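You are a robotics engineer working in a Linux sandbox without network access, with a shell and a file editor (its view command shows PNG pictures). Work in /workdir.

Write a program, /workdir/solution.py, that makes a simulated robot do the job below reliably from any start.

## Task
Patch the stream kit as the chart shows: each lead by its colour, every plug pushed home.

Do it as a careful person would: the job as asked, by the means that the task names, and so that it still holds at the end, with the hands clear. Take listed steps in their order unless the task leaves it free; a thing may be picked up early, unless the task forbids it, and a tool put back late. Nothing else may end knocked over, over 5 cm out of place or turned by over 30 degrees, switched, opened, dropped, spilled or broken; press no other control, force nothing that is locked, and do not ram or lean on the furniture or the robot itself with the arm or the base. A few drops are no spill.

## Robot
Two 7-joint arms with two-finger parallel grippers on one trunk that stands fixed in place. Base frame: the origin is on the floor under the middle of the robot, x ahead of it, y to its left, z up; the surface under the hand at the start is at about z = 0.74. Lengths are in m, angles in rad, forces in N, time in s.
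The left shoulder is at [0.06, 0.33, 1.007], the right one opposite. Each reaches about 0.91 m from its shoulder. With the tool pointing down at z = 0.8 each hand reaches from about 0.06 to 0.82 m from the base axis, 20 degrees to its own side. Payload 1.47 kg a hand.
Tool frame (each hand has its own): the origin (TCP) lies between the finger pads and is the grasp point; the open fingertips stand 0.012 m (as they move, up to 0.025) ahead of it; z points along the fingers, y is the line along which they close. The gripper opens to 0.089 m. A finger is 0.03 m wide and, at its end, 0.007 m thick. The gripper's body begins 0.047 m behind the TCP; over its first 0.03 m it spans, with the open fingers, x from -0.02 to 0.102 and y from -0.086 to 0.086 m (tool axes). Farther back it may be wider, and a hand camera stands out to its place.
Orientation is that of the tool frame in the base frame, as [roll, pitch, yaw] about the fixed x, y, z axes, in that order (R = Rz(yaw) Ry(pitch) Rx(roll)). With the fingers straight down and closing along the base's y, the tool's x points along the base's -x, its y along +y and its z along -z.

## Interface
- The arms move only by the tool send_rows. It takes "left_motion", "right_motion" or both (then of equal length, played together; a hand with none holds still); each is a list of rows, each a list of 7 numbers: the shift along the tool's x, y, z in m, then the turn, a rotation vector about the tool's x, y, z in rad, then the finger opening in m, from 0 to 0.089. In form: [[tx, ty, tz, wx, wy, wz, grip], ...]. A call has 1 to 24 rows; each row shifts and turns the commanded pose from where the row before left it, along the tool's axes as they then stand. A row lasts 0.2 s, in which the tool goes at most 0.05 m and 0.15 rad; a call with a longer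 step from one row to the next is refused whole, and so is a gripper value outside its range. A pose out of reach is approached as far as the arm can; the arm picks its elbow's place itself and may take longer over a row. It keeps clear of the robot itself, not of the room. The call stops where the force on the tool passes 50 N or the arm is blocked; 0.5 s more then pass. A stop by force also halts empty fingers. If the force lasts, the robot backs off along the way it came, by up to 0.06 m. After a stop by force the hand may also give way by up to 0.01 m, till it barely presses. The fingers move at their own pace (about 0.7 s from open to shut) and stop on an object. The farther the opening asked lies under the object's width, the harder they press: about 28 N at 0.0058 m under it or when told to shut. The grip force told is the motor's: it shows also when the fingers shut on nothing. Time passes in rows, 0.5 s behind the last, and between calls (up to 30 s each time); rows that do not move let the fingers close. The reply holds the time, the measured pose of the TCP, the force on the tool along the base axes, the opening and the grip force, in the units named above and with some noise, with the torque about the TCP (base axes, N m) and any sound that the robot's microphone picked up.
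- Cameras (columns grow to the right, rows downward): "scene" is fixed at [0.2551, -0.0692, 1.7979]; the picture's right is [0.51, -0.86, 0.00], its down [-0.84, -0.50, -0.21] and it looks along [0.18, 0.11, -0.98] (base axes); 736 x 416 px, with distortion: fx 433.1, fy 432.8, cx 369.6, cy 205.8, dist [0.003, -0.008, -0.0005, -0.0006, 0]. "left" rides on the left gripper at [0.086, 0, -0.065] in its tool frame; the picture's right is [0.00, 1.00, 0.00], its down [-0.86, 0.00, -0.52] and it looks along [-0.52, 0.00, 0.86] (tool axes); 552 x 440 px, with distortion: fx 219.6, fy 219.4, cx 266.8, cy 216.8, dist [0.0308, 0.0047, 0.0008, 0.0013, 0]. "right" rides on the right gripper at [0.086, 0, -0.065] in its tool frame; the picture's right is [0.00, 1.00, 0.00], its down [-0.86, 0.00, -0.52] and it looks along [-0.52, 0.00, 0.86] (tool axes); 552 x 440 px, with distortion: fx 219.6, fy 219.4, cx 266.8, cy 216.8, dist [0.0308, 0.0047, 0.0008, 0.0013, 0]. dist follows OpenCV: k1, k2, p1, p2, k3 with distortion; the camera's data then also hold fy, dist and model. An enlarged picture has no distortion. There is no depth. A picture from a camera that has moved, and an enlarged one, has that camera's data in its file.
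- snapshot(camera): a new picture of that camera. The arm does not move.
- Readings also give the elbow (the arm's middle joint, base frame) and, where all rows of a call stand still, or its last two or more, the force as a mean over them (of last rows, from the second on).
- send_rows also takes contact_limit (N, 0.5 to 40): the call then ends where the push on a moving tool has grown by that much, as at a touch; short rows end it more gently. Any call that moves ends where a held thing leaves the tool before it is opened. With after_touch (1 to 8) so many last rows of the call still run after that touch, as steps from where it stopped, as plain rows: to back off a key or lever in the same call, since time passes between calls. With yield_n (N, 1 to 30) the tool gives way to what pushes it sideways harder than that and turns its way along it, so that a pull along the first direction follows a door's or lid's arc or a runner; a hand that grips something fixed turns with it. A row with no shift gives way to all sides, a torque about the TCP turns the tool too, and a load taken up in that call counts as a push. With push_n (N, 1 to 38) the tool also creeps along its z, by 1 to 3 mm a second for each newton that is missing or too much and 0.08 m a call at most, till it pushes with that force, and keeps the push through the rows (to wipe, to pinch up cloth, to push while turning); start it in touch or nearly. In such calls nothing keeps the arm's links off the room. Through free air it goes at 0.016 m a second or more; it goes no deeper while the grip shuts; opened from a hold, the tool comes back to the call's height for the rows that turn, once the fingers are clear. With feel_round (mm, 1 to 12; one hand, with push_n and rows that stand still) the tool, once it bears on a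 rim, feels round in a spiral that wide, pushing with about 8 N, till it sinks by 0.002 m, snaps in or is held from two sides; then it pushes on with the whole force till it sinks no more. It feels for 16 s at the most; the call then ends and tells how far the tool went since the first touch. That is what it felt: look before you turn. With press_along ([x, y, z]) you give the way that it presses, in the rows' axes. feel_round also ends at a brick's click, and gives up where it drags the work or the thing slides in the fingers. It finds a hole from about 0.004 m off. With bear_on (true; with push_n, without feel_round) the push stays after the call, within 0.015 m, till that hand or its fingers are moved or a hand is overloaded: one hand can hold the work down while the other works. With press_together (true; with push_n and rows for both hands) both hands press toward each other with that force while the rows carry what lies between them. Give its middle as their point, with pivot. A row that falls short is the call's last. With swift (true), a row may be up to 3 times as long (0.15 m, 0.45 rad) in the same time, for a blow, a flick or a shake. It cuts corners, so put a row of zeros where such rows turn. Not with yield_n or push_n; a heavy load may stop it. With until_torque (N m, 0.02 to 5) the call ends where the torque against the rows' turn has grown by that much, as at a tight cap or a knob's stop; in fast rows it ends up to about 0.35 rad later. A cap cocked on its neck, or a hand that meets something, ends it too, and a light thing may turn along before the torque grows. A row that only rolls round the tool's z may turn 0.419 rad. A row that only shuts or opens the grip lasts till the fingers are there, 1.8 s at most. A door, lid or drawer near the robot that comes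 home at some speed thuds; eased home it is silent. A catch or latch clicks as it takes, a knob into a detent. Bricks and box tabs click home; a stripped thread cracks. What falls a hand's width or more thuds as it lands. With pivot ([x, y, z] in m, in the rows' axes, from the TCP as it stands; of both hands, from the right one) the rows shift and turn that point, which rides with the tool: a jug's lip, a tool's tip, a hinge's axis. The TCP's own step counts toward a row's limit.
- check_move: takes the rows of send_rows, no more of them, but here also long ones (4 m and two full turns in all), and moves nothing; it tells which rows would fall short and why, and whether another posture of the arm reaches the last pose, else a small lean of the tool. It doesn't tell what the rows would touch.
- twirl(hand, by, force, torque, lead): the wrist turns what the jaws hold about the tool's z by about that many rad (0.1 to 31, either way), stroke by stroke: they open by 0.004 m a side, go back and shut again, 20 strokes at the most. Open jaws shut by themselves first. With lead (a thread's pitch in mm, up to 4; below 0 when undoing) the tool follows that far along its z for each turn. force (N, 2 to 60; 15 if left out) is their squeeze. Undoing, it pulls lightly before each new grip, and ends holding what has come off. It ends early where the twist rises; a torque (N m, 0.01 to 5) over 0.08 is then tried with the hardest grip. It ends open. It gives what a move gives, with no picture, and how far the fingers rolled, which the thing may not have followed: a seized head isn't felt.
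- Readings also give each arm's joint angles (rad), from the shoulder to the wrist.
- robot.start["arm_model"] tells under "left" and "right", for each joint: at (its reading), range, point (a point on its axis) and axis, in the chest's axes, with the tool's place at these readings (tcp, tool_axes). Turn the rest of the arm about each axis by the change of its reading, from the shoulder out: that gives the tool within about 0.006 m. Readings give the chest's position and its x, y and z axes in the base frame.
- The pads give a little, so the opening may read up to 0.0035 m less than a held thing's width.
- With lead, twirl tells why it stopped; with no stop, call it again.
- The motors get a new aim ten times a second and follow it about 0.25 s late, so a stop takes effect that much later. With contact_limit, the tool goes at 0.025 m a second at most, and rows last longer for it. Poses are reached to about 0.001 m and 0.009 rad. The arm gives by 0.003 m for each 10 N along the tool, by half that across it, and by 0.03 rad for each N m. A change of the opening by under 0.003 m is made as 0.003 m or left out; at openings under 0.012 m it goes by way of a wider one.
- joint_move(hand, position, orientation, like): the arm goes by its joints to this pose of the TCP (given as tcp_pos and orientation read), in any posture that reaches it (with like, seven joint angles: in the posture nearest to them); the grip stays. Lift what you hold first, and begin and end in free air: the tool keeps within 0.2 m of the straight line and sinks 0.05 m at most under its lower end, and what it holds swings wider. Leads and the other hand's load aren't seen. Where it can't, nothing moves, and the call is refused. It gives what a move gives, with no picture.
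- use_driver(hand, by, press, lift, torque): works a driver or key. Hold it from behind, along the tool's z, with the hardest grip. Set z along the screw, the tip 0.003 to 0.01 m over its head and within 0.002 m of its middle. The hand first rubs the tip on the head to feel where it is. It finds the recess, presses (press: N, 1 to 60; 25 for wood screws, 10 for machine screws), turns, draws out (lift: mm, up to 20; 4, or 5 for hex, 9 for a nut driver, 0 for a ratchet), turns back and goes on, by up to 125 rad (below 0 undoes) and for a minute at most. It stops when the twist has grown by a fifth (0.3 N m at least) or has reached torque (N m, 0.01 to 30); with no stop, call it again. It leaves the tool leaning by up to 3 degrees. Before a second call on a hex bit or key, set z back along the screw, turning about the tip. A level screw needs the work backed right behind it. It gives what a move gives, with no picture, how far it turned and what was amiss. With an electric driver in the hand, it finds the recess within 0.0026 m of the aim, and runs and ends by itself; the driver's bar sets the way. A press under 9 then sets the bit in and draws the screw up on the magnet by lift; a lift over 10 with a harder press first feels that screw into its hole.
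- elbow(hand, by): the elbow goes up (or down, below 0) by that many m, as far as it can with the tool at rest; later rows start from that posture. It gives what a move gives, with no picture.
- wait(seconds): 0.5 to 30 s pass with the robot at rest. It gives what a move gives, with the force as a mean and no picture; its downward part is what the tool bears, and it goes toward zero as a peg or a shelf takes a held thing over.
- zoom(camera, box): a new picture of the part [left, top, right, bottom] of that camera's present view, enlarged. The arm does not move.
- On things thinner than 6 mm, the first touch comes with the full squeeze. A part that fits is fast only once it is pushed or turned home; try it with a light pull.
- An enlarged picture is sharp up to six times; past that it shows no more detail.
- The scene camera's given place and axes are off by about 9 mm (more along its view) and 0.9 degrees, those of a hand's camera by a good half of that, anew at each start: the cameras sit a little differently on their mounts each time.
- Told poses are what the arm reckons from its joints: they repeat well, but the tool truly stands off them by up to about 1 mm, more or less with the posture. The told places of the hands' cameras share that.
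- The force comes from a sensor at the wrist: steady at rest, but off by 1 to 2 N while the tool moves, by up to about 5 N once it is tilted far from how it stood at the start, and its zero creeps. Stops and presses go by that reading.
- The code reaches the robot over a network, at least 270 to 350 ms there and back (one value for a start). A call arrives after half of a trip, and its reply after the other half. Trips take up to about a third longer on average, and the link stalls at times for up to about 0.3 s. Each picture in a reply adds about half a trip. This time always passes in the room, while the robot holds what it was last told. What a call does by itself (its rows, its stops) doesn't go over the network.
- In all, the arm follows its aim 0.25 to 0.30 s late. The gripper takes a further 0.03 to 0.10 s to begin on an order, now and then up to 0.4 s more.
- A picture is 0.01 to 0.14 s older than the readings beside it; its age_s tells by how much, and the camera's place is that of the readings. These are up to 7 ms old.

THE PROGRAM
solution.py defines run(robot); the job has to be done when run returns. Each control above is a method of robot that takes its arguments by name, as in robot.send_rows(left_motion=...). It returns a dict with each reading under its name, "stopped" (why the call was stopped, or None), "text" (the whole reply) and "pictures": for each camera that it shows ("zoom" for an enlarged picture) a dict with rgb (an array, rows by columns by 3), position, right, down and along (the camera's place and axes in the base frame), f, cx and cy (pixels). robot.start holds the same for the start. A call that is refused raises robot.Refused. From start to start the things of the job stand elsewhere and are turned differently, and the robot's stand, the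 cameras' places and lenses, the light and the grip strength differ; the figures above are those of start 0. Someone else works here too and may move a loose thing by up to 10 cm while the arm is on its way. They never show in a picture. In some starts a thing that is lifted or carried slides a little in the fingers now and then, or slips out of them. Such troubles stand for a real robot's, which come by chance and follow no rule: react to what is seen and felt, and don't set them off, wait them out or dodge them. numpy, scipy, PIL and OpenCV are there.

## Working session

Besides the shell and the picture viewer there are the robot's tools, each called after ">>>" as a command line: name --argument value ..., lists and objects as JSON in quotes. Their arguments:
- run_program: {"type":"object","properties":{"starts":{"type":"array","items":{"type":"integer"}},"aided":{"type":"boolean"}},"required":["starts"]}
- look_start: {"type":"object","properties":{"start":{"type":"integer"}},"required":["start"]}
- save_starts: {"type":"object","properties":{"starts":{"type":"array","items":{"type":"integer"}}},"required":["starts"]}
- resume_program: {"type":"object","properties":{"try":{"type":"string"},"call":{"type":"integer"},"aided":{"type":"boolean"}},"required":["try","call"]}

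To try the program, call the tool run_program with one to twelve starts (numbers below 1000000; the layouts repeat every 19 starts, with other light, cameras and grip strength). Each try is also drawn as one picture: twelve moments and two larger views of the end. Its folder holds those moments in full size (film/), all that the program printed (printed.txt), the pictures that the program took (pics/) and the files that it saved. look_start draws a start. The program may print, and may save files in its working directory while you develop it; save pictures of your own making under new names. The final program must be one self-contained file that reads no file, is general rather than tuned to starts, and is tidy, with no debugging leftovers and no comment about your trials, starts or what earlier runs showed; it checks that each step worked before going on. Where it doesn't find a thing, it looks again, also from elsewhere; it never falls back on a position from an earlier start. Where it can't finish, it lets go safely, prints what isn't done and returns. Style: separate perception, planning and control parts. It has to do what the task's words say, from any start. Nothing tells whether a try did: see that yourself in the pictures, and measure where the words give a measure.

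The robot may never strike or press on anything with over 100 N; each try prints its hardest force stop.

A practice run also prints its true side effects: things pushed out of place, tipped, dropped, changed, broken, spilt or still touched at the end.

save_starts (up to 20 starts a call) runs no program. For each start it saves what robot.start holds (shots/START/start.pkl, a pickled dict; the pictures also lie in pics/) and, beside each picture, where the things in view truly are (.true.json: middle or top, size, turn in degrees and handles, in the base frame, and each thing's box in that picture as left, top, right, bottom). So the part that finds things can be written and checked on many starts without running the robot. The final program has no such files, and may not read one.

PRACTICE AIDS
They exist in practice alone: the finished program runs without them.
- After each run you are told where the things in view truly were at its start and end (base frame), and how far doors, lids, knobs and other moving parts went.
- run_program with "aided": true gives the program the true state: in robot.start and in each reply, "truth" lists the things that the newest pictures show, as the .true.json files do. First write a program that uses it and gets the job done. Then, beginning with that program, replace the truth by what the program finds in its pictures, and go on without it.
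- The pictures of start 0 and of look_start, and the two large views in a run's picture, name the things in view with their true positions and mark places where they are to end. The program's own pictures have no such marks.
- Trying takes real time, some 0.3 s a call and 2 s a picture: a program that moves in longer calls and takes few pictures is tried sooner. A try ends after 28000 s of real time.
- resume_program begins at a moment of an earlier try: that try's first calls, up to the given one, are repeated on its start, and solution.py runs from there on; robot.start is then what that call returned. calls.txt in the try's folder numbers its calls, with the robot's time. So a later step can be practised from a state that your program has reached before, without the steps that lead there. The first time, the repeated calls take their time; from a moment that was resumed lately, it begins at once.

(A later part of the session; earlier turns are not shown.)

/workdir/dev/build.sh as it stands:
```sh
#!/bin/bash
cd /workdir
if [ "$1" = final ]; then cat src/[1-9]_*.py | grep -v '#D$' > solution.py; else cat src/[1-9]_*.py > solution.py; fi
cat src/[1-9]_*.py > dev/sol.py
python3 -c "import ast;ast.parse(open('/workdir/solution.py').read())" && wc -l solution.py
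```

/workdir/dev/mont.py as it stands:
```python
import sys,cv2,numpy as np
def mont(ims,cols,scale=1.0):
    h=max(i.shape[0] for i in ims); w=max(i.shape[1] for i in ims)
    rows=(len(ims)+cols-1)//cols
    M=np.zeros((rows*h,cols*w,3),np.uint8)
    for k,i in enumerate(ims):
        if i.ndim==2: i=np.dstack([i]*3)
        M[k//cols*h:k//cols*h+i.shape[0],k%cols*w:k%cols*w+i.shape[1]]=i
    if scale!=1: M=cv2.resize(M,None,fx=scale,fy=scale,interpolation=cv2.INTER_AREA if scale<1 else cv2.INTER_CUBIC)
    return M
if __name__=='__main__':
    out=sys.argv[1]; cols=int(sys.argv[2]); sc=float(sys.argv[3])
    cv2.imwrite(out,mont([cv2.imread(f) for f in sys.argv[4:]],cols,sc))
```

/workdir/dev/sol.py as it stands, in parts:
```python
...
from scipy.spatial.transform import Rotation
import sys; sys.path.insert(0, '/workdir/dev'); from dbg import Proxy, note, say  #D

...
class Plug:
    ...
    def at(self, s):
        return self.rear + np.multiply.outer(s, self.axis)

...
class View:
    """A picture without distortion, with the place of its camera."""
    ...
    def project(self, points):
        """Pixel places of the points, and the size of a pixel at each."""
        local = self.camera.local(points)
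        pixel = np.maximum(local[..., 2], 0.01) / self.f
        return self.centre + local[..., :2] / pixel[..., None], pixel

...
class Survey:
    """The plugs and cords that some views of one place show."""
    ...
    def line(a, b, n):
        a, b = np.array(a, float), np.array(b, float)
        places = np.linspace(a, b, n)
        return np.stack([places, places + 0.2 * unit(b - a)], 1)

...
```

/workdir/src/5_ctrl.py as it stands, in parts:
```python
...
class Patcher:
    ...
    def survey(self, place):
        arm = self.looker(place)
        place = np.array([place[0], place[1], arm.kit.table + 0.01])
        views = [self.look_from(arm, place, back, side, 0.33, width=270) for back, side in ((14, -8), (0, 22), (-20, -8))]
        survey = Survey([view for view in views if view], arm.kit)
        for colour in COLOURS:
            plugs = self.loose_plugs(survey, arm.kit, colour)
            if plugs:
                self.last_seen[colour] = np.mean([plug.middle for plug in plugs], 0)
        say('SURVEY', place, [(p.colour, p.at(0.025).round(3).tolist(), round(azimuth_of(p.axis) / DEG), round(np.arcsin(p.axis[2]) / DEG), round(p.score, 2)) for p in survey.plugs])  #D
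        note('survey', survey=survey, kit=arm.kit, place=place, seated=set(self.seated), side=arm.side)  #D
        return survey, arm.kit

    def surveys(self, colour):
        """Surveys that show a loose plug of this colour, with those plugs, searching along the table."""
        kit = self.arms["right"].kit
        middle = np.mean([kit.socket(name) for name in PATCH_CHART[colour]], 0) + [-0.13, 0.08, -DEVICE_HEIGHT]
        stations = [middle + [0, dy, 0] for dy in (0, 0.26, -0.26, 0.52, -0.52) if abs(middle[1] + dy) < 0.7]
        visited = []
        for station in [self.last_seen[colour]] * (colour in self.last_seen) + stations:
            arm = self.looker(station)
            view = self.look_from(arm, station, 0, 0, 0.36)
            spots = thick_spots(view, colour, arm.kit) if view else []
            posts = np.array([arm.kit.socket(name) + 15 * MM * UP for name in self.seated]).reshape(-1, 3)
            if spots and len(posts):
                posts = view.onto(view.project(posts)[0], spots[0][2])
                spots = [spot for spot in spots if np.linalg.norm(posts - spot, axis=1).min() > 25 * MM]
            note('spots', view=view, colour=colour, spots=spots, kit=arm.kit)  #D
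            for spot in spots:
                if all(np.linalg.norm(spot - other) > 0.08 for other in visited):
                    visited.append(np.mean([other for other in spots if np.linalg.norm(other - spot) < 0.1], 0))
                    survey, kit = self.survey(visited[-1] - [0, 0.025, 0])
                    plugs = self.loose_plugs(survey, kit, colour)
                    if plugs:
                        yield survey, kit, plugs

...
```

```bash
cd /workdir; cat runs/011_start0/dbg.txt | cut -c1-220; python3 - <<'E'
import re
s=open('src/5_ctrl.py').read()
s=s.replace("for station in [self.last_seen[colour]] * (colour in self.last_seen) + stations:","for station in self.last_seen.get(colour, []) + stations:")
s=s.replace("self.last_seen[colour] = np.mean([plug.middle for plug in plugs], 0)","self.last_seen[colour] = [np.mean([plug.middle for plug in plugs], 0)]")
open('src/5_ctrl.py','w').write(s)
E
dev/build.sh
```

```text
[  1    1.5]          . send_ l [0.4292, 0.1741, 1.0564] F [-0.1, 0.1, 0.0] w 0.0299 q [0.69, -0.28, -0.25, 2.06, -0.07, 1.35, -2.68] 
[  2    3.2]          . send_ r [0.436, -0.2981, 1.0373] F [-0.1, 0.1, 0.1] w 0.0299 q [1.12, -0.56, -0.82, 2.17, -0.4, 1.39, -2.68] 
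[  2    3.2]    detour
[  3    4.7]          . send_ l [0.3796, 0.1741, 1.0558] F [0.1, 0.0, 0.3] w 0.0295 q [0.7, -0.43, -0.19, 2.19, -0.08, 1.37, -2.61] 
[  4    9.7]          . joint l [0.3201, 0.5604, 1.08] F [0.3, -0.1, 0.4] w 0.0295 q [-0.45, -0.46, -0.21, 2.14, -0.09, 1.44, 0.94] 
[  5   10.7]          . joint l [0.3202, 0.5602, 1.08] F [0.3, -0.1, 0.5] w 0.0299 q [-0.45, -0.46, -0.21, 2.14, -0.09, 1.44, 0.94] 
[  5   10.7]    detour
[  6   12.2]          . send_ r [0.3796, -0.2977, 1.0402] F [0.0, 0.3, -0.2] w 0.0299 q [1.02, -0.74, -0.66, 2.31, -0.43, 1.47, -2.6] 
[  7   14.6]          . joint r [0.3804, -0.2525, 1.0646] F [-0.3, -0.2, 0.0] w 0.0299 q [0.35, -0.55, -0.18, 2.28, 0.09, 1.37, -1.39] 
[  8   16.0]          . joint r [0.431, -0.2522, 1.0637] F [-0.3, -0.1, -0.1] w 0.0299 q [0.45, -0.38, -0.3, 2.14, 0.08, 1.34, -1.42] 
[ 10   17.9]          . joint r [0.4446, -0.2109, 0.9646] F [-0.3, 0.2, 0.0] w 0.0299 q [0.48, -0.26, -0.26, 2.33, 0.14, 1.03, -1.41] 
[ 11   17.9]       socket ENCODER IN 1.28 [15.9  -1.95]
[ 11   17.9]       socket SWITCHER VIEW 1.36 [-0.3  -1.05]
[ 12   20.5]          . joint r [0.4728, -0.116, 0.9586] F [-0.1, -0.2, 0.0] w 0.0299 q [0.56, -0.06, -0.16, 2.16, 0.2, 0.97, -1.27] 
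[ 13   20.5]       socket SWITCHER VIEW 1.3 [0.  0.3]
[ 13   20.5]       socket SWITCHER PGM 1.28 [ 0.   -0.15]
[ 13   20.5]       socket SWITCHER AUX 1.28 [-0.15 -0.6 ]
[ 14   23.6]          . joint r [0.5257, -0.2, 0.9467] F [0.4, -0.2, 0.3] w 0.0299 q [0.45, 0.19, -0.0, 1.87, -0.39, 1.28, -0.98] 
[ 15   23.6]       socket ENCODER NET 1.25 [ 0.9 -1.5]
[ 15   23.6]       socket ENCODER IN 0.33 [ 0.9  -1.65]
[ 16   26.5]          . joint r [0.5179, -0.1388, 0.9038] F [-0.4, 0.1, -0.2] w 0.0299 q [0.14, 0.12, 0.03, 2.18, 0.82, 0.9, -1.94] 
[ 17   26.5]       socket SWITCHER PGM 1.25 [0.45 0.45]
[ 17   26.5]       socket SWITCHER AUX 1.26 [ 0.45 -0.3 ]
[ 17   26.5]       socket SWITCHER IN 3 1.27 [ 0.3 -0.9]
[ 18   28.5]          . send_ r [0.5175, -0.1385, 0.9507] F [-0.2, 0.2, 0.0] w 0.0299 q [0.14, 0.04, 0.03, 2.14, 0.76, 0.99, -1.84] 
[ 19   30.5]          . joint r [0.5459, -0.1456, 0.9325] F [0.2, 0.3, 0.5] w 0.0299 q [0.3, 0.18, 0.09, 1.92, -0.1, 1.02, -1.83] 
[ 20   30.5]       socket SWITCHER VIEW 1.3 [2.4  2.55]
[ 20   30.5]       socket SWITCHER PGM 1.29 [2.25 2.1 ]
[ 21   34.0]          . joint r [0.4562, -0.059, 0.9251] F [0.2, -0.2, 0.3] w 0.0299 q [0.3, -0.13, 0.3, 2.44, 0.09, 0.46, -0.07] 
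[ 22   34.0]       socket SWITCHER VIEW 1.25 [-3.75 -0.75]
[ 22   34.0]       socket SWITCHER PGM 1.27 [-3.9  -1.35]
[ 22   34.0]       socket SWITCHER AUX 1.27 [-4.05 -1.95]
[ 22   34.0]       socket SWITCHER IN 3 1.27 [-4.05 -2.55]
[ 23   35.8]          . send_ r [0.4559, -0.0585, 0.9501] F [-0.3, -0.4, 0.1] w 0.0299 q [0.31, -0.17, 0.29, 2.4, 0.1, 0.54, -0.08] 
[ 24   38.8]          . joint r [0.5273, -0.3757, 0.9325] F [0.3, -0.1, 0.3] w 0.0299 q [0.02, 0.04, -0.13, 2.1, 0.03, 1.01, -1.69] 
[ 25   38.8]       socket SCREEN IN 1.28 [ 0.6 -0.6]
[ 25   38.8] CAL right [ 0.5623 -0.1772  0.7857] -0.0011410534610604996 [-4.5743 -2.8971 -4.8835 -2.1987  0.9061  4.6385] 0.06860483505825977 14
[ 26   41.8]          . joint r [0.3208, -0.5596, 1.0796] F [0.4, -0.1, -0.2] w 0.0299 q [-0.12, -0.51, -0.45, 2.14, -0.22, 1.47, -2.08] 
[ 27   45.2]          . joint l [0.4691, -0.0314, 0.96] F [0.1, 0.3, 0.4] w 0.0295 q [0.79, 0.37, -0.02, 1.56, -0.14, 1.35, 2.39] 
[ 28   45.2]       socket SWITCHER AUX 1.29 [-7.2  1.2]
[ 28   45.2]       socket SWITCHER IN 3 1.29 [-7.05  0.9 ]
[ 28   45.2]       socket SWITCHER IN 2 1.28 [-6.9   0.45]
[ 29   47.7]          . joint l [0.522, 0.1063, 0.9486] F [-0.3, 0.5, 0.3] w 0.0299 q [0.39, 0.08, -0.08, 2.07, 0.51, 0.93, 1.58] 
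[ 30   47.7]       socket SWITCHER AUX 1.38 [-6.9   3.15]
[ 30   47.7]       socket SWITCHER IN 3 1.35 [-6.9   2.85]
[ 30   47.7]       socket SWITCHER IN 2 1.24 [-6.9   2.55]
[ 30   47.7]       socket SWITCHER IN 1 0.97 [-6.9  2.1]
[ 31   50.4]          . joint l [0.5146, -0.0145, 0.9054] F [0.2, 0.2, 0.3] w 0.0299 q [0.88, 0.82, -0.08, 1.07, -0.36, 1.72, 2.4] 
[ 32   50.4]       socket SWITCHER IN 2 1.28 [-7.2  0.9]
[ 32   50.4]       socket SWITCHER IN 1 1.28 [-7.05  0.45]
[ 33   53.1]          . send_ l [0.5137, -0.0157, 0.9499] F [0.5, 0.0, 0.5] w 0.0299 q [0.89, 0.81, -0.09, 0.96, -0.37, 1.83, 2.36] 
[ 34   55.1]          . joint l [0.5427, -0.0229, 0.9335] F [-0.2, -0.1, 0.4] w 0.0295 q [0.93, 0.43, -0.37, 1.62, 0.19, 1.06, 2.78] 
[ 35   55.1]       socket SWITCHER PGM 1.06 [-6.45 -1.2 ]
[ 35   55.1]       socket SWITCHER AUX 1.28 [-6.3  -1.65]
[ 35   55.1]       socket SWITCHER IN 3 1.27 [-6.15 -2.1 ]
[ 35   55.1]       socket SWITCHER IN 2 1.27 [-6.   -2.55]
[ 36   58.0]          . joint l [0.4524, 0.0655, 0.9259] F [0.0, 0.1, 0.3] w 0.0295 q [0.66, 0.0, 0.07, 2.21, -0.46, 0.89, 1.62] 
[ 37   58.0]       socket SWITCHER AUX 1.24 [-4.5   6.15]
[ 37   58.0]       socket SWITCHER IN 3 1.28 [-4.35  5.85]
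[ 37   58.0]       socket SWITCHER IN 2 1.27 [-4.2   5.55]
[ 37   58.0]       socket SWITCHER IN 1 1.28 [-4.2  5.1]
[ 38   59.7]          . send_ l [0.4526, 0.0652, 0.9499] F [0.0, -0.1, -0.1] w 0.0295 q [0.66, -0.02, 0.08, 2.17, -0.44, 0.96, 1.59] 
[ 39   61.3]          . joint l [0.5239, 0.3201, 0.9328] F [0.0, 0.4, 0.0] w 0.0295 q [0.28, 0.02, -0.26, 2.12, -0.02, 1.0, 1.61] 
[ 40   61.3]       socket STAGE CAM OUT 1.21 [-7.2  0.3]
[ 40   61.3] CAL left [ 0.5614 -0.1764  0.7842] 0.00046914370720540165 [ 5.5554  1.9611 -0.1593  4.6376  0.1267 -5.7149] 0.06796475773866728 18
[ 40   61.3] ===== MODEM NET
1285 solution.py
```

>>> run_program --starts '[0]' --aided true

```text
start 0: the program ran to its end; ended at 814 s after 511 calls; force stops 0; side effects: none; picture: runs/012_start0/film.png
truly, at the start (base frame, m): red lead middle [0.439, 0.171, 0.745]; red plug middle [0.478, 0.304, 0.747], turned -26.0 degrees; red plug middle [0.519, 0.283, 0.747], turned -24.0 degrees; blue lead middle [0.459, 0.162, 0.744]; blue plug middle [0.369, 0.271, 0.748], turned -57.0 degrees; blue plug middle [0.41, 0.288, 0.748], turned -62.0 degrees; yellow lead middle [0.381, -0.182, 0.744]; yellow plug middle [0.362, -0.045, 0.747], turned 180.0 degrees; yellow plug middle [0.407, -0.048, 0.747], turned 177.0 degrees; green lead middle [0.412, -0.257, 0.744]; green plug middle [0.461, -0.13, 0.748], turned 162.0 degrees; green plug middle [0.503, -0.152, 0.747], turned 3.0 degrees; purple lead middle [0.371, -0.319, 0.745]; purple plug middle [0.336, -0.197, 0.747], turned -6.0 degrees; purple plug middle [0.359, -0.191, 0.752], turned -100.0 degrees
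truly, at the end (base frame, m): red lead middle [0.511, 0.058, 0.792]; red plug middle [0.562, 0.08, 0.796], turned -94.0 degrees; red plug middle [0.522, 0.212, 0.754], turned -157.0 degrees; blue lead middle [0.549, 0.116, 0.817]; blue plug middle [0.562, 0.235, 0.79], turned 20.0 degrees; blue plug middle [0.562, 0.04, 0.794], turned -81.0 degrees; yellow lead middle [0.482, -0.229, 0.775]; yellow plug middle [0.378, -0.091, 0.748], turned -155.0 degrees; yellow plug middle [0.562, -0.178, 0.79], turned -55.0 degrees; green lead middle [0.495, -0.32, 0.784]; green plug middle [0.524, -0.162, 0.748], turned -5.0 degrees; green plug middle [0.562, -0.325, 0.79], turned -60.0 degrees; purple lead middle [0.377, -0.319, 0.744]; purple plug middle [0.336, -0.197, 0.747], turned -121.0 degrees; purple plug middle [0.366, -0.194, 0.75], turned -69.0 degrees
MODEM NET: no plug could be taken
MODEM NET: no plug could be taken
ENCODER NET: the plug did not find the socket's mouth
ENCODER NET: no plug could be taken
SWITCHER VIEW: no plug could be taken
SWITCHER VIEW: no plug could be taken
SWITCHER PGM: no plug could be taken
SWITCHER PGM: no plug could be taken
SWITCHER IN 3: the plug did not find the socket's mouth
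SWITCHER IN 2: no plug could be taken
STAGE CAM OUT: no plug could be taken
STAGE CAM OUT: no plug could be taken
not done: ['MODEM NET', 'ENCODER NET', 'SWITCHER VIEW', 'SWITCHER PGM', 'SWITCHER IN 3', 'SWITCHER IN 2', 'STAGE CAM OUT']
```

```bash
cd /workdir; grep -v '         \. [sj]' runs/012_start0/dbg.txt | sed -n '33,400p' | grep -v '      socket' | cut -c1-420 | head -150
```

```text
[ 40   63.6] CAL left [ 0.5616 -0.1762  0.7844] 0.0015141225311812157 [ 5.0724  2.0367 -0.1491  5.1687  1.6594 -6.4413] 0.10870955679180175 18
[ 40   63.6] ===== MODEM NET
[ 49   76.0] SURVEY [ 0.3478 -0.218   0.7504] [('green', [0.462, -0.129, 0.748], 59, 0, np.float64(0.91)), ('green', [0.504, -0.151, 0.748], 58, 0, np.float64(0.8)), ('purple', [0.337, -0.188, 0.748], 96, 1, np.float64(0.95)), ('purple', [0.358, -0.183, 0.752], 102, -3, np.float64(0.95))]
[ 49   76.0] PLANS 0 0
[ 49   76.0] SETBACK no plug could be taken
[ 49   76.0] ===== MODEM NET
[ 57   85.5] SURVEY [ 0.349  -0.2228  0.7504] [('green', [0.462, -0.129, 0.748], 59, 1, np.float64(0.93)), ('green', [0.504, -0.151, 0.748], 59, 0, np.float64(0.82)), ('purple', [0.358, -0.183, 0.752], 102, -2, np.float64(0.96)), ('purple', [0.337, -0.188, 0.749], 95, 1, np.float64(0.95))]
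[ 57   85.5] PLANS 0 0
[ 57   85.5] SETBACK no plug could be taken
[ 57   85.5] ===== SCREEN IN
[ 65   96.5] SURVEY [ 0.4751 -0.1778  0.7504] [('yellow', [0.409, -0.05, 0.749], 87, 2, np.float64(0.74)), ('yellow', [0.365, -0.047, 0.751], 88, 7, np.float64(0.67)), ('green', [0.462, -0.129, 0.748], 59, -1, np.float64(0.93)), ('green', [0.504, -0.151, 0.748], 58, -1, np.float64(0.92)), ('purple', [0.336, -0.187, 0.748], 97, 1, np.float64(0.85)), ('purple', [0.358, -0.182, 0.751], 103, 0, np.float64(0.84))]
[ 65   96.5] PLANS 16 34
[ 65   96.5] PLAN right [ 0.4972 -0.1624  0.7481] open 0.033 angle 29 heading 115 cost 0.17 0.84 [-0.12 -0.06  0.2   2.61  1.79  0.8  -2.46]
[ 69  106.6]    relook 0.93 moved [-0.601   0.5514  0.0038] 0.2
[ 79  127.8]    socket off [-0.4247  0.3201 -0.0144] 2
[ 83  133.4]    probe 0 0 [-0.3868 -1.0615 -0.0049]
[ 83  133.4]    push [ 1.3 -1.1  0. ] 24.0 False
[ 84  134.7]    push [-0.4  1.5  0.2] 17.8 False
[ 85  136.0]    push [-3.6  2.1  6.5] 15.3 False
[ 86  137.2]    push [-6.6  2.9 12.1] 12.4 False
[ 87  138.5]    push [-8.6  4.1 15.7] 7.9 False
[ 88  139.7]    push [-6.1  4.4 13.7] 2.9 False
[ 89  141.0]    push [-5.3  4.9 13.7] 0.6 False
[ 90  142.2]    push [-4.2  3.7 13.4] -1.4 False
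[ 91  143.5]    push [-4.2  3.7 13.9] -3.2 True
[ 92  144.8]    push [-5.5  3.5 16.3] -3.7 True
[ 93  146.0]    push [-5.1  3.8 18.4] -3.7 True
[ 94  147.2]    push [-6.9  3.5 22.2] -3.7 True
[101  158.3] ===== ENCODER NET
[110  168.4] SURVEY [ 0.3505 -0.2209  0.7504] [('green', [0.456, -0.124, 0.748], 60, -1, np.float64(0.92)), ('purple', [0.336, -0.188, 0.749], 96, 1, np.float64(0.95)), ('purple', [0.361, -0.184, 0.751], 103, -2, np.float64(0.94))]
[110  168.4] PLANS 6 5
[110  168.4] PLAN right [ 0.3637 -0.1939  0.7513] open 0.021 angle 35 heading 90 cost 5.54 5.79 [ 1.36 -1.19 -1.52  2.6  -0.34  0.96 -1.49]
[114  177.2]    relook 0.97 moved [-1.097  -0.096  -0.0135] -0.6
[124  198.6]    socket off [-0.6307 -0.6345 -0.8191] 2
[128  204.4]    probe 0 0 [-0.2081 -0.5683  3.359 ]
[131  208.3]    probe 1.6 0 [-0.11   -0.1683  5.859 ]
[134  212.3]    probe -1.6 0 [0.2937 0.7317 2.659 ]
[138  217.4]    probe 3.2 0 [-0.1119  0.6317  5.759 ]
[143  224.1]    probe -3.2 0 [0.2956 1.5317 3.359 ]
[148  230.7]    probe 0 1.6 [ 1.2919 -0.8701  3.859 ]
[153  237.1]    probe 0 -1.6 [-1.0081 -0.6664  4.059 ]
[158  243.6]    probe 4.8 0 [-0.1137 -0.1683  5.659 ]
[163  250.2]    probe -4.8 0 [ 0.2975 -1.5683  5.759 ]
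[169  269.4] SETBACK the plug did not find the socket's mouth
[169  269.4] ===== ENCODER NET
[178  280.6] SURVEY [ 0.3596 -0.2215  0.7504] [('green', [0.456, -0.123, 0.748], 63, 2, np.float64(0.91)), ('purple', [0.336, -0.188, 0.749], 100, 1, np.float64(0.94)), ('purple', [0.356, -0.185, 0.752], 107, -12, np.float64(0.91))]
[178  280.6] PLANS 0 0
[178  280.6] SETBACK no plug could be taken
[178  280.6] ===== ENCODER IN
[186  290.6] SURVEY [ 0.3608 -0.0938  0.7504] [('yellow', [0.361, -0.045, 0.748], 89, 0, np.float64(0.89)), ('yellow', [0.406, -0.048, 0.748], 91, 0, np.float64(0.87)), ('green', [0.455, -0.123, 0.748], 63, -1, np.float64(0.92)), ('purple', [0.335, -0.188, 0.748], 100, 1, np.float64(0.9)), ('purple', [0.356, -0.185, 0.749], 107, -13, np.float64(0.87))]
[186  290.6] PLANS 18 83
[186  290.6] PLAN right [ 0.4062 -0.0607  0.7476] open 0.033 angle 30 heading 115 cost 1.14 1.61 [ 0.39 -0.01 -0.17  2.55  1.42  1.03 -2.44]
[190  301.3]    relook 0.92 moved [-0.6052  0.295  -0.014 ] 0.3
[200  322.2]    socket off [-0.4098 -0.2567 -0.2553] 2
[204  327.9]    probe 0 0 [0.2125 0.1847 0.186 ]
[204  327.9]    push [ 0.4 -0.4 -0.1] 24.2 False
[205  329.1]    push [-0.7  1.4  1.1] 18.7 False
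[206  330.4]    push [-1.6  2.5  3.5] 13.5 False
[207  331.6]    push [-4.3  2.4  8.2] 10.0 False
[208  332.9]    push [-8.8  2.6 15.7] 8.1 False
[209  334.1]    push [-8.2  2.9 16. ] 3.0 False
[210  335.4]    push [-6.3  3.8 15.2] 2.2 False
[211  336.7]    push [-4.9  2.8 14.3] -0.8 False
[212  337.9]    push [-5.   3.  14.5] -2.1 True
[213  339.2]    push [-6.8  2.3 19.4] -2.2 True
[214  340.4]    push [-6.   2.5 20.5] -2.2 True
[215  341.7]    push [-7.3  2.  24.4] -2.3 True
[222  352.7] ===== SWITCHER VIEW
[231  363.0] SURVEY [ 0.5267 -0.1993  0.7504] [('yellow', [0.38, -0.091, 0.747], 117, 0, np.float64(0.84)), ('yellow', [0.572, -0.172, 0.826], 35, 65, np.float64(0.56)), ('green', [0.525, -0.161, 0.749], 92, -10, np.float64(0.74)), ('green', [0.562, -0.325, 0.786], -97, -78, np.float64(0.61)), ('purple', [0.363, -0.185, 0.748], 113, -3, np.float64(0.93)), ('purple', [0.341, -0.189, 0.75], 93, 5, np.float64(0.5))]
[231  363.0] PLANS 0 0
[231  363.0] SETBACK no plug could be taken
[231  363.0] ===== SWITCHER VIEW
[239  372.4] SURVEY [ 0.5256 -0.2059  0.7504] [('yellow', [0.38, -0.092, 0.748], 117, 0, np.float64(0.82)), ('yellow', [0.571, -0.171, 0.826], 37, 63, np.float64(0.56)), ('green', [0.524, -0.161, 0.749], 93, -7, np.float64(0.74)), ('green', [0.562, -0.321, 0.79], 91, -71, np.float64(0.66)), ('purple', [0.363, -0.185, 0.748], 112, -2, np.float64(0.93)), ('purple', [0.339, -0.189, 0.748], 96, 2, np.float64(0.49))]
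[239  372.4] PLANS 0 0
[239  372.4] SETBACK no plug could be taken
[239  372.4] ===== SWITCHER PGM
[255  396.1] SETBACK no plug could be taken
[255  396.1] ===== SWITCHER PGM
[265  408.8] SURVEY [ 0.3875 -0.1315  0.7504] [('yellow', [0.378, -0.087, 0.764], 113, 50, np.float64(0.56)), ('green', [0.525, -0.16, 0.75], 93, -8, np.float64(0.91)), ('purple', [0.363, -0.185, 0.749], 114, -7, np.float64(0.96)), ('purple', [0.336, -0.187, 0.748], 100, 1, np.float64(0.95))]
[265  408.8] PLANS 0 0
[265  408.8] SETBACK no plug could be taken
[265  408.8] ===== SWITCHER IN 3
[274  423.3] SURVEY [0.3961 0.244  0.7494] [('red', [0.477, 0.306, 0.747], 63, 1, np.float64(0.91)), ('red', [0.518, 0.284, 0.747], 66, -1, np.float64(0.9)), ('blue', [0.409, 0.29, 0.747], 122, -2, np.float64(0.9)), ('blue', [0.369, 0.272, 0.747], 121, -2, np.float64(0.9))]
[274  423.3] PLANS 17 84
[274  423.3] PLAN left [0.416  0.2789 0.7476] open 0.033 angle 35 heading 95 cost 0.12 0.59 [ 0.54  0.39 -0.09  1.89 -0.41  1.68  2.71]
[278  433.4]    relook 0.91 moved [-0.3424 -0.3095 -0.0042] -0.2
[288  457.8]    socket off [-0.4553 -0.2177 -0.2626] 2
[291  462.4]    probe 0 0 [0.4767 0.2183 0.8285]
[291  462.4]    push [ 1.7 -1.3  1.6] 24.8 False
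[292  463.7]    push [0.5 1.4 1.7] 18.5 False
[293  464.9]    push [-0.7  2.4  6.7] 15.7 False
[294  466.2]    push [-1.7  4.4  9.6] 11.5 False
[295  467.4]    push [-5.8  7.5 19.1] 11.2 False
[296  468.7]    push [-8.3  9.3 24.5] 8.9 False
[297  469.9]    push [-5.3  6.8 19.6] 1.7 False
[298  471.2]    push [-4.9  6.2 20.3] 0.7 False
[299  472.4]    push [-6.4  7.  23.5] 0.4 False
[300  473.7]    push [-4.2  5.9 24.1] 0.4 False
[301  475.0]    push [-3.9  5.2 26.5] 0.0 False
[302  476.2]    push [-4.8  5.6 28.6] -0.2 False
[303  477.5]    push [-6.3  6.4 32.1] -0.5 False
[304  478.7]    push [-4.5  5.5 32.9] -0.5 False
[305  480.0]    push [-5.7  6.  36.2] -0.7 False
[306  481.2]    push [-5.   5.1 37.5] -0.8 False
[307  482.5]    push [-3.7  4.5 39.7] -1.0 False
[308  483.7]    push [-4.4  4.9 41.6] -1.0 False
[309  485.0]    push [-4.5  5.  41.5] -1.0 False
[310  486.2]    push [-3.7  3.8 42.6] -1.2 False
[317  497.7] ===== SWITCHER IN 3
[326  509.4] SURVEY [0.3954 0.2042 0.7494] [('red', [0.474, 0.259, 0.747], 93, -1, np.float64(0.94)), ('red', [0.524, 0.25, 0.747], 89, -1, np.float64(0.74)), ('blue', [0.389, 0.248, 0.747], 110, -9, np.float64(0.88))]
[326  509.4] PLANS 9 42
[326  509.4] PLAN left [0.3932 0.2358 0.7495] open 0.033 angle 35 heading 115 cost 0.51 0.9 [-1.29 -1.06  1.63  2.08  0.35  1.5   1.91]
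[330  518.9]    relook 0.91 moved [-0.3922 -0.3692 -0.0076] 0.1
[340  542.1]    socket off [-0.2781 -0.7992  0.657 ] 1
[342  545.2]    probe 0 0 [ 0.2003  2.5545 21.287 ]
[345  549.2]    probe 1.6 0 [ 0.7787  1.5055 21.187 ]
[348  553.2]    probe -1.6 0 [-1.178   3.0036 21.187 ]
[351  557.1]    probe 3.2 0 [ 1.3571 -0.9436 20.987 ]
[354  561.9]    probe -3.2 0 [-2.9564  2.5527 21.187 ]
[357  565.9]    probe 0 1.6 [-0.9506 -1.2671 21.087 ]
[360  569.9]    probe 0 -1.6 [-2.2487 -0.7239 20.987 ]
[363  573.9]    probe 4.8 0 [ 1.3355 -2.6927 20.587 ]
[366  577.9]    probe -4.8 0 [-3.2348  3.8017 20.887 ]
[372  598.8] SETBACK the plug did not find the socket's mouth
[372  598.8] ===== SWITCHER IN 2
[381  609.9] SURVEY [0.4999 0.2105 0.7494] [('red', [0.474, 0.258, 0.747], 94, 1, np.float64(0.93)), ('red', [0.522, 0.25, 0.748], 92, 1, np.float64(0.8)), ('blue', [0.386, 0.204, 0.748], 61, -9, np.float64(0.9))]
[381  609.9] PLANS 4 24
[381  609.9] PLAN left [0.4745 0.2455 0.7467] open 0.033 angle 45 heading 95 cost 1.41 1.97 [ 0.52  0.31  0.04  1.98 -0.64  1.43  2.48]
[385  618.1]    relook 0.93 moved [-0.6519  0.7084 -0.0067] 0.0
[395  639.1]    socket off [-0.5092  0.1964 -0.0568] 2
[399  645.0]    probe 0 0 [ 0.8566 -0.7536  2.1558]
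[399  645.0]    push [ 0.3 -0.4  0.9] 26.2 False
[400  646.3]    push [0.7 0.7 0.1] 20.2 False
[401  647.5]    push [0.  1.9 3.1] 17.4 False
[402  648.8]    push [-3.4  4.4 11.2] 16.4 False
[403  650.1]    push [-6.5  7.  20.1] 16.1 False
[404  651.3]    push [-7.7  7.9 25.2] 13.6 False
[405  652.6]    push [-9.1  8.6 30.4] 12.9 False
[406  653.8]    push [-1.2  4.9 14.1] 1.3 False
[407  655.1]    push [-2.9  5.5 16.9] 1.2 False
[408  656.3]    push [-3.2  4.8 20.3] 1.2 False
[409  657.6]    push [-2.7  5.2 21.6] 1.0 False
[410  658.8]    push [-3.2  5.6 23.1] 0.8 False
[411  660.1]    push [ 0.   3.5 18.8] -3.7 False
[412  661.3]    push [-2.6  5.2 22.2] -3.6 False
[413  662.6]    push [-1.9  4.  23.5] -3.7 False
[414  663.8]    push [-3.6  4.8 27.6] -3.7 False
[415  665.1]    push [-4.4  5.1 29.4] -3.7 False
[416  666.3]    push [-4.6  4.3 32.6] -3.7 False
[417  667.6]    push [-4.7  5.1 35.8] -3.7 False
```

View /workdir/runs/012_start0/film.png

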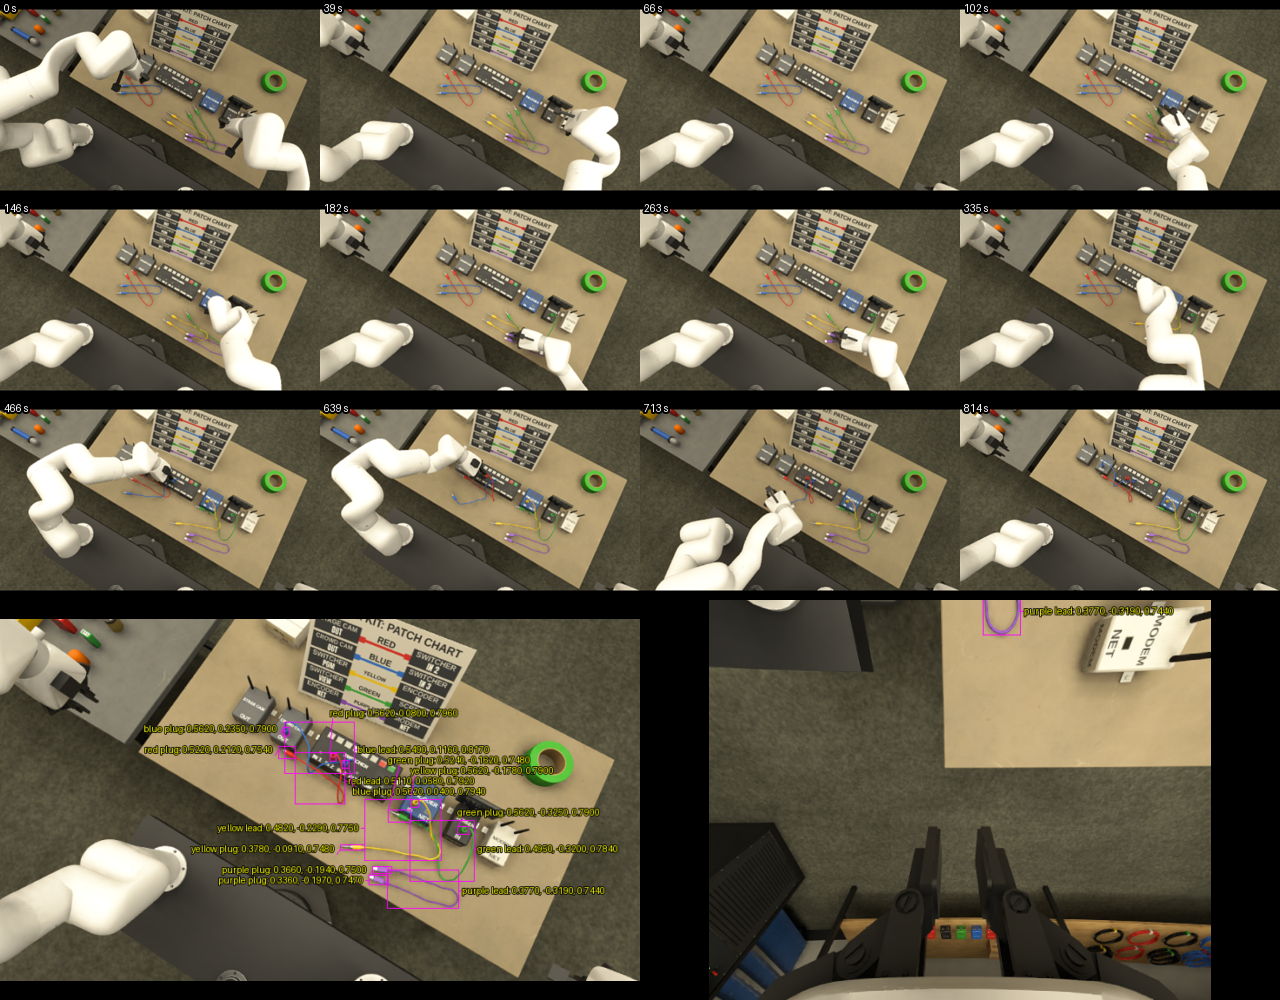

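```bash
cd /workdir; cat > dev/rd.py <<'E'
import pickle,sys,glob,cv2,numpy as np,os
sys.path.insert(0,'/workdir/dev')
import sol
from sol import *
from mont import mont
def rundir(r):
    return glob.glob(f'/workdir/runs/{int(r):03d}_*')[0]
def _obj(x,d):
    if isinstance(x,list): return [_obj(i,d) for i in x]
    if isinstance(x,dict):
        c=x.get('_'); f={k:_obj(v,d) for k,v in x.items() if k!='_'}
        if c=='View':
            v=View.__new__(View); v.__dict__.update(f); v._insides={}; v.path=f"{d}/pics/{x['n']:03d}_zoom.png"; return v
        if c=='Survey':
            s=Survey.__new__(Survey); s.__dict__.update(f); return s
        if c and hasattr(sol,c):
            o=getattr(sol,c).__new__(getattr(sol,c)); o.__dict__.update(f); return o
        return f
    return x
def _ga(self,name):
    if name=='rgb':
        self.rgb=np.ascontiguousarray(cv2.imread(self.path)[:,:,::-1]); return self.rgb
    raise AttributeError(name)
View.__getattr__=_ga
def notes(r,tag=None):
    d=rundir(r); out=[]
    with open(d+'/notes.pkl','rb') as f:
        while True:
            try: x=pickle.load(f)
            except EOFError: break
            if tag is None or x['tag'] in tag.split(): out.append(_obj(x,d))
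    return out
def bgr(v,text='',gain=1):
    im=np.ascontiguousarray(v.rgb[:,:,::-1]).copy()
    if gain!=1: im=(255*(im/255.)**(1/gain)).astype(np.uint8)
    cv2.putText(im,f'{v.n} {text}',(5,18),0,0.6,(255,255,255),2); cv2.putText(im,f'{v.n} {text}',(5,18),0,0.6,(0,0,0),1)
    return im
def save(name,ims,cols=3,scale=1): cv2.imwrite(f'/workdir/v/{name}.png',mont(ims,cols,scale))
def draw_plug(im,v,p,col=(255,255,255)):
    a,b,c=v.project(np.array([p.rear,p.at(0.03),p.tip]))[0]
    cv2.line(im,tuple(a.astype(int)),tuple(c.astype(int)),col,1); cv2.circle(im,tuple(a.astype(int)),3,col,1); cv2.circle(im,tuple(b.astype(int)),2,(0,0,0),1)
E
python3 - <<'E'
import sys; sys.path.insert(0,'dev')
from rd import *
ims=[]
for x in notes(12,'lifted hover home released'):
    v=x.get('view') or x['views'][1]
    if x['n'] in range(70,102) or x['n'] in range(110,130) or x['n'] in range(280,318) or x['n'] in range(385,430):
        ims.append(bgr(v,x['tag'],1.4))
save('a',ims,4,0.9)
E
```

```text
[ WARN:0@0.298] global loadsave.cpp:275 findDecoder imread_('/workdir/runs/012_start0/pics/079_zoom.png'): can't open/read file: check file path/integrity
Traceback (most recent call last):
  File "<stdin>", line 7, in <module>
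  File "/workdir/dev/rd.py", line 34, in bgr
    im=np.ascontiguousarray(v.rgb[:,:,::-1]).copy()
                            ^^^^^
  File "/workdir/dev/rd.py", line 22, in _ga
    self.rgb=np.ascontiguousarray(cv2.imread(self.path)[:,:,::-1]); return self.rgb
                                  ~~~~~~~~~~~~~~~~~~~~~^^^^^^^^^^
TypeError: 'NoneType' object is not subscriptable
```

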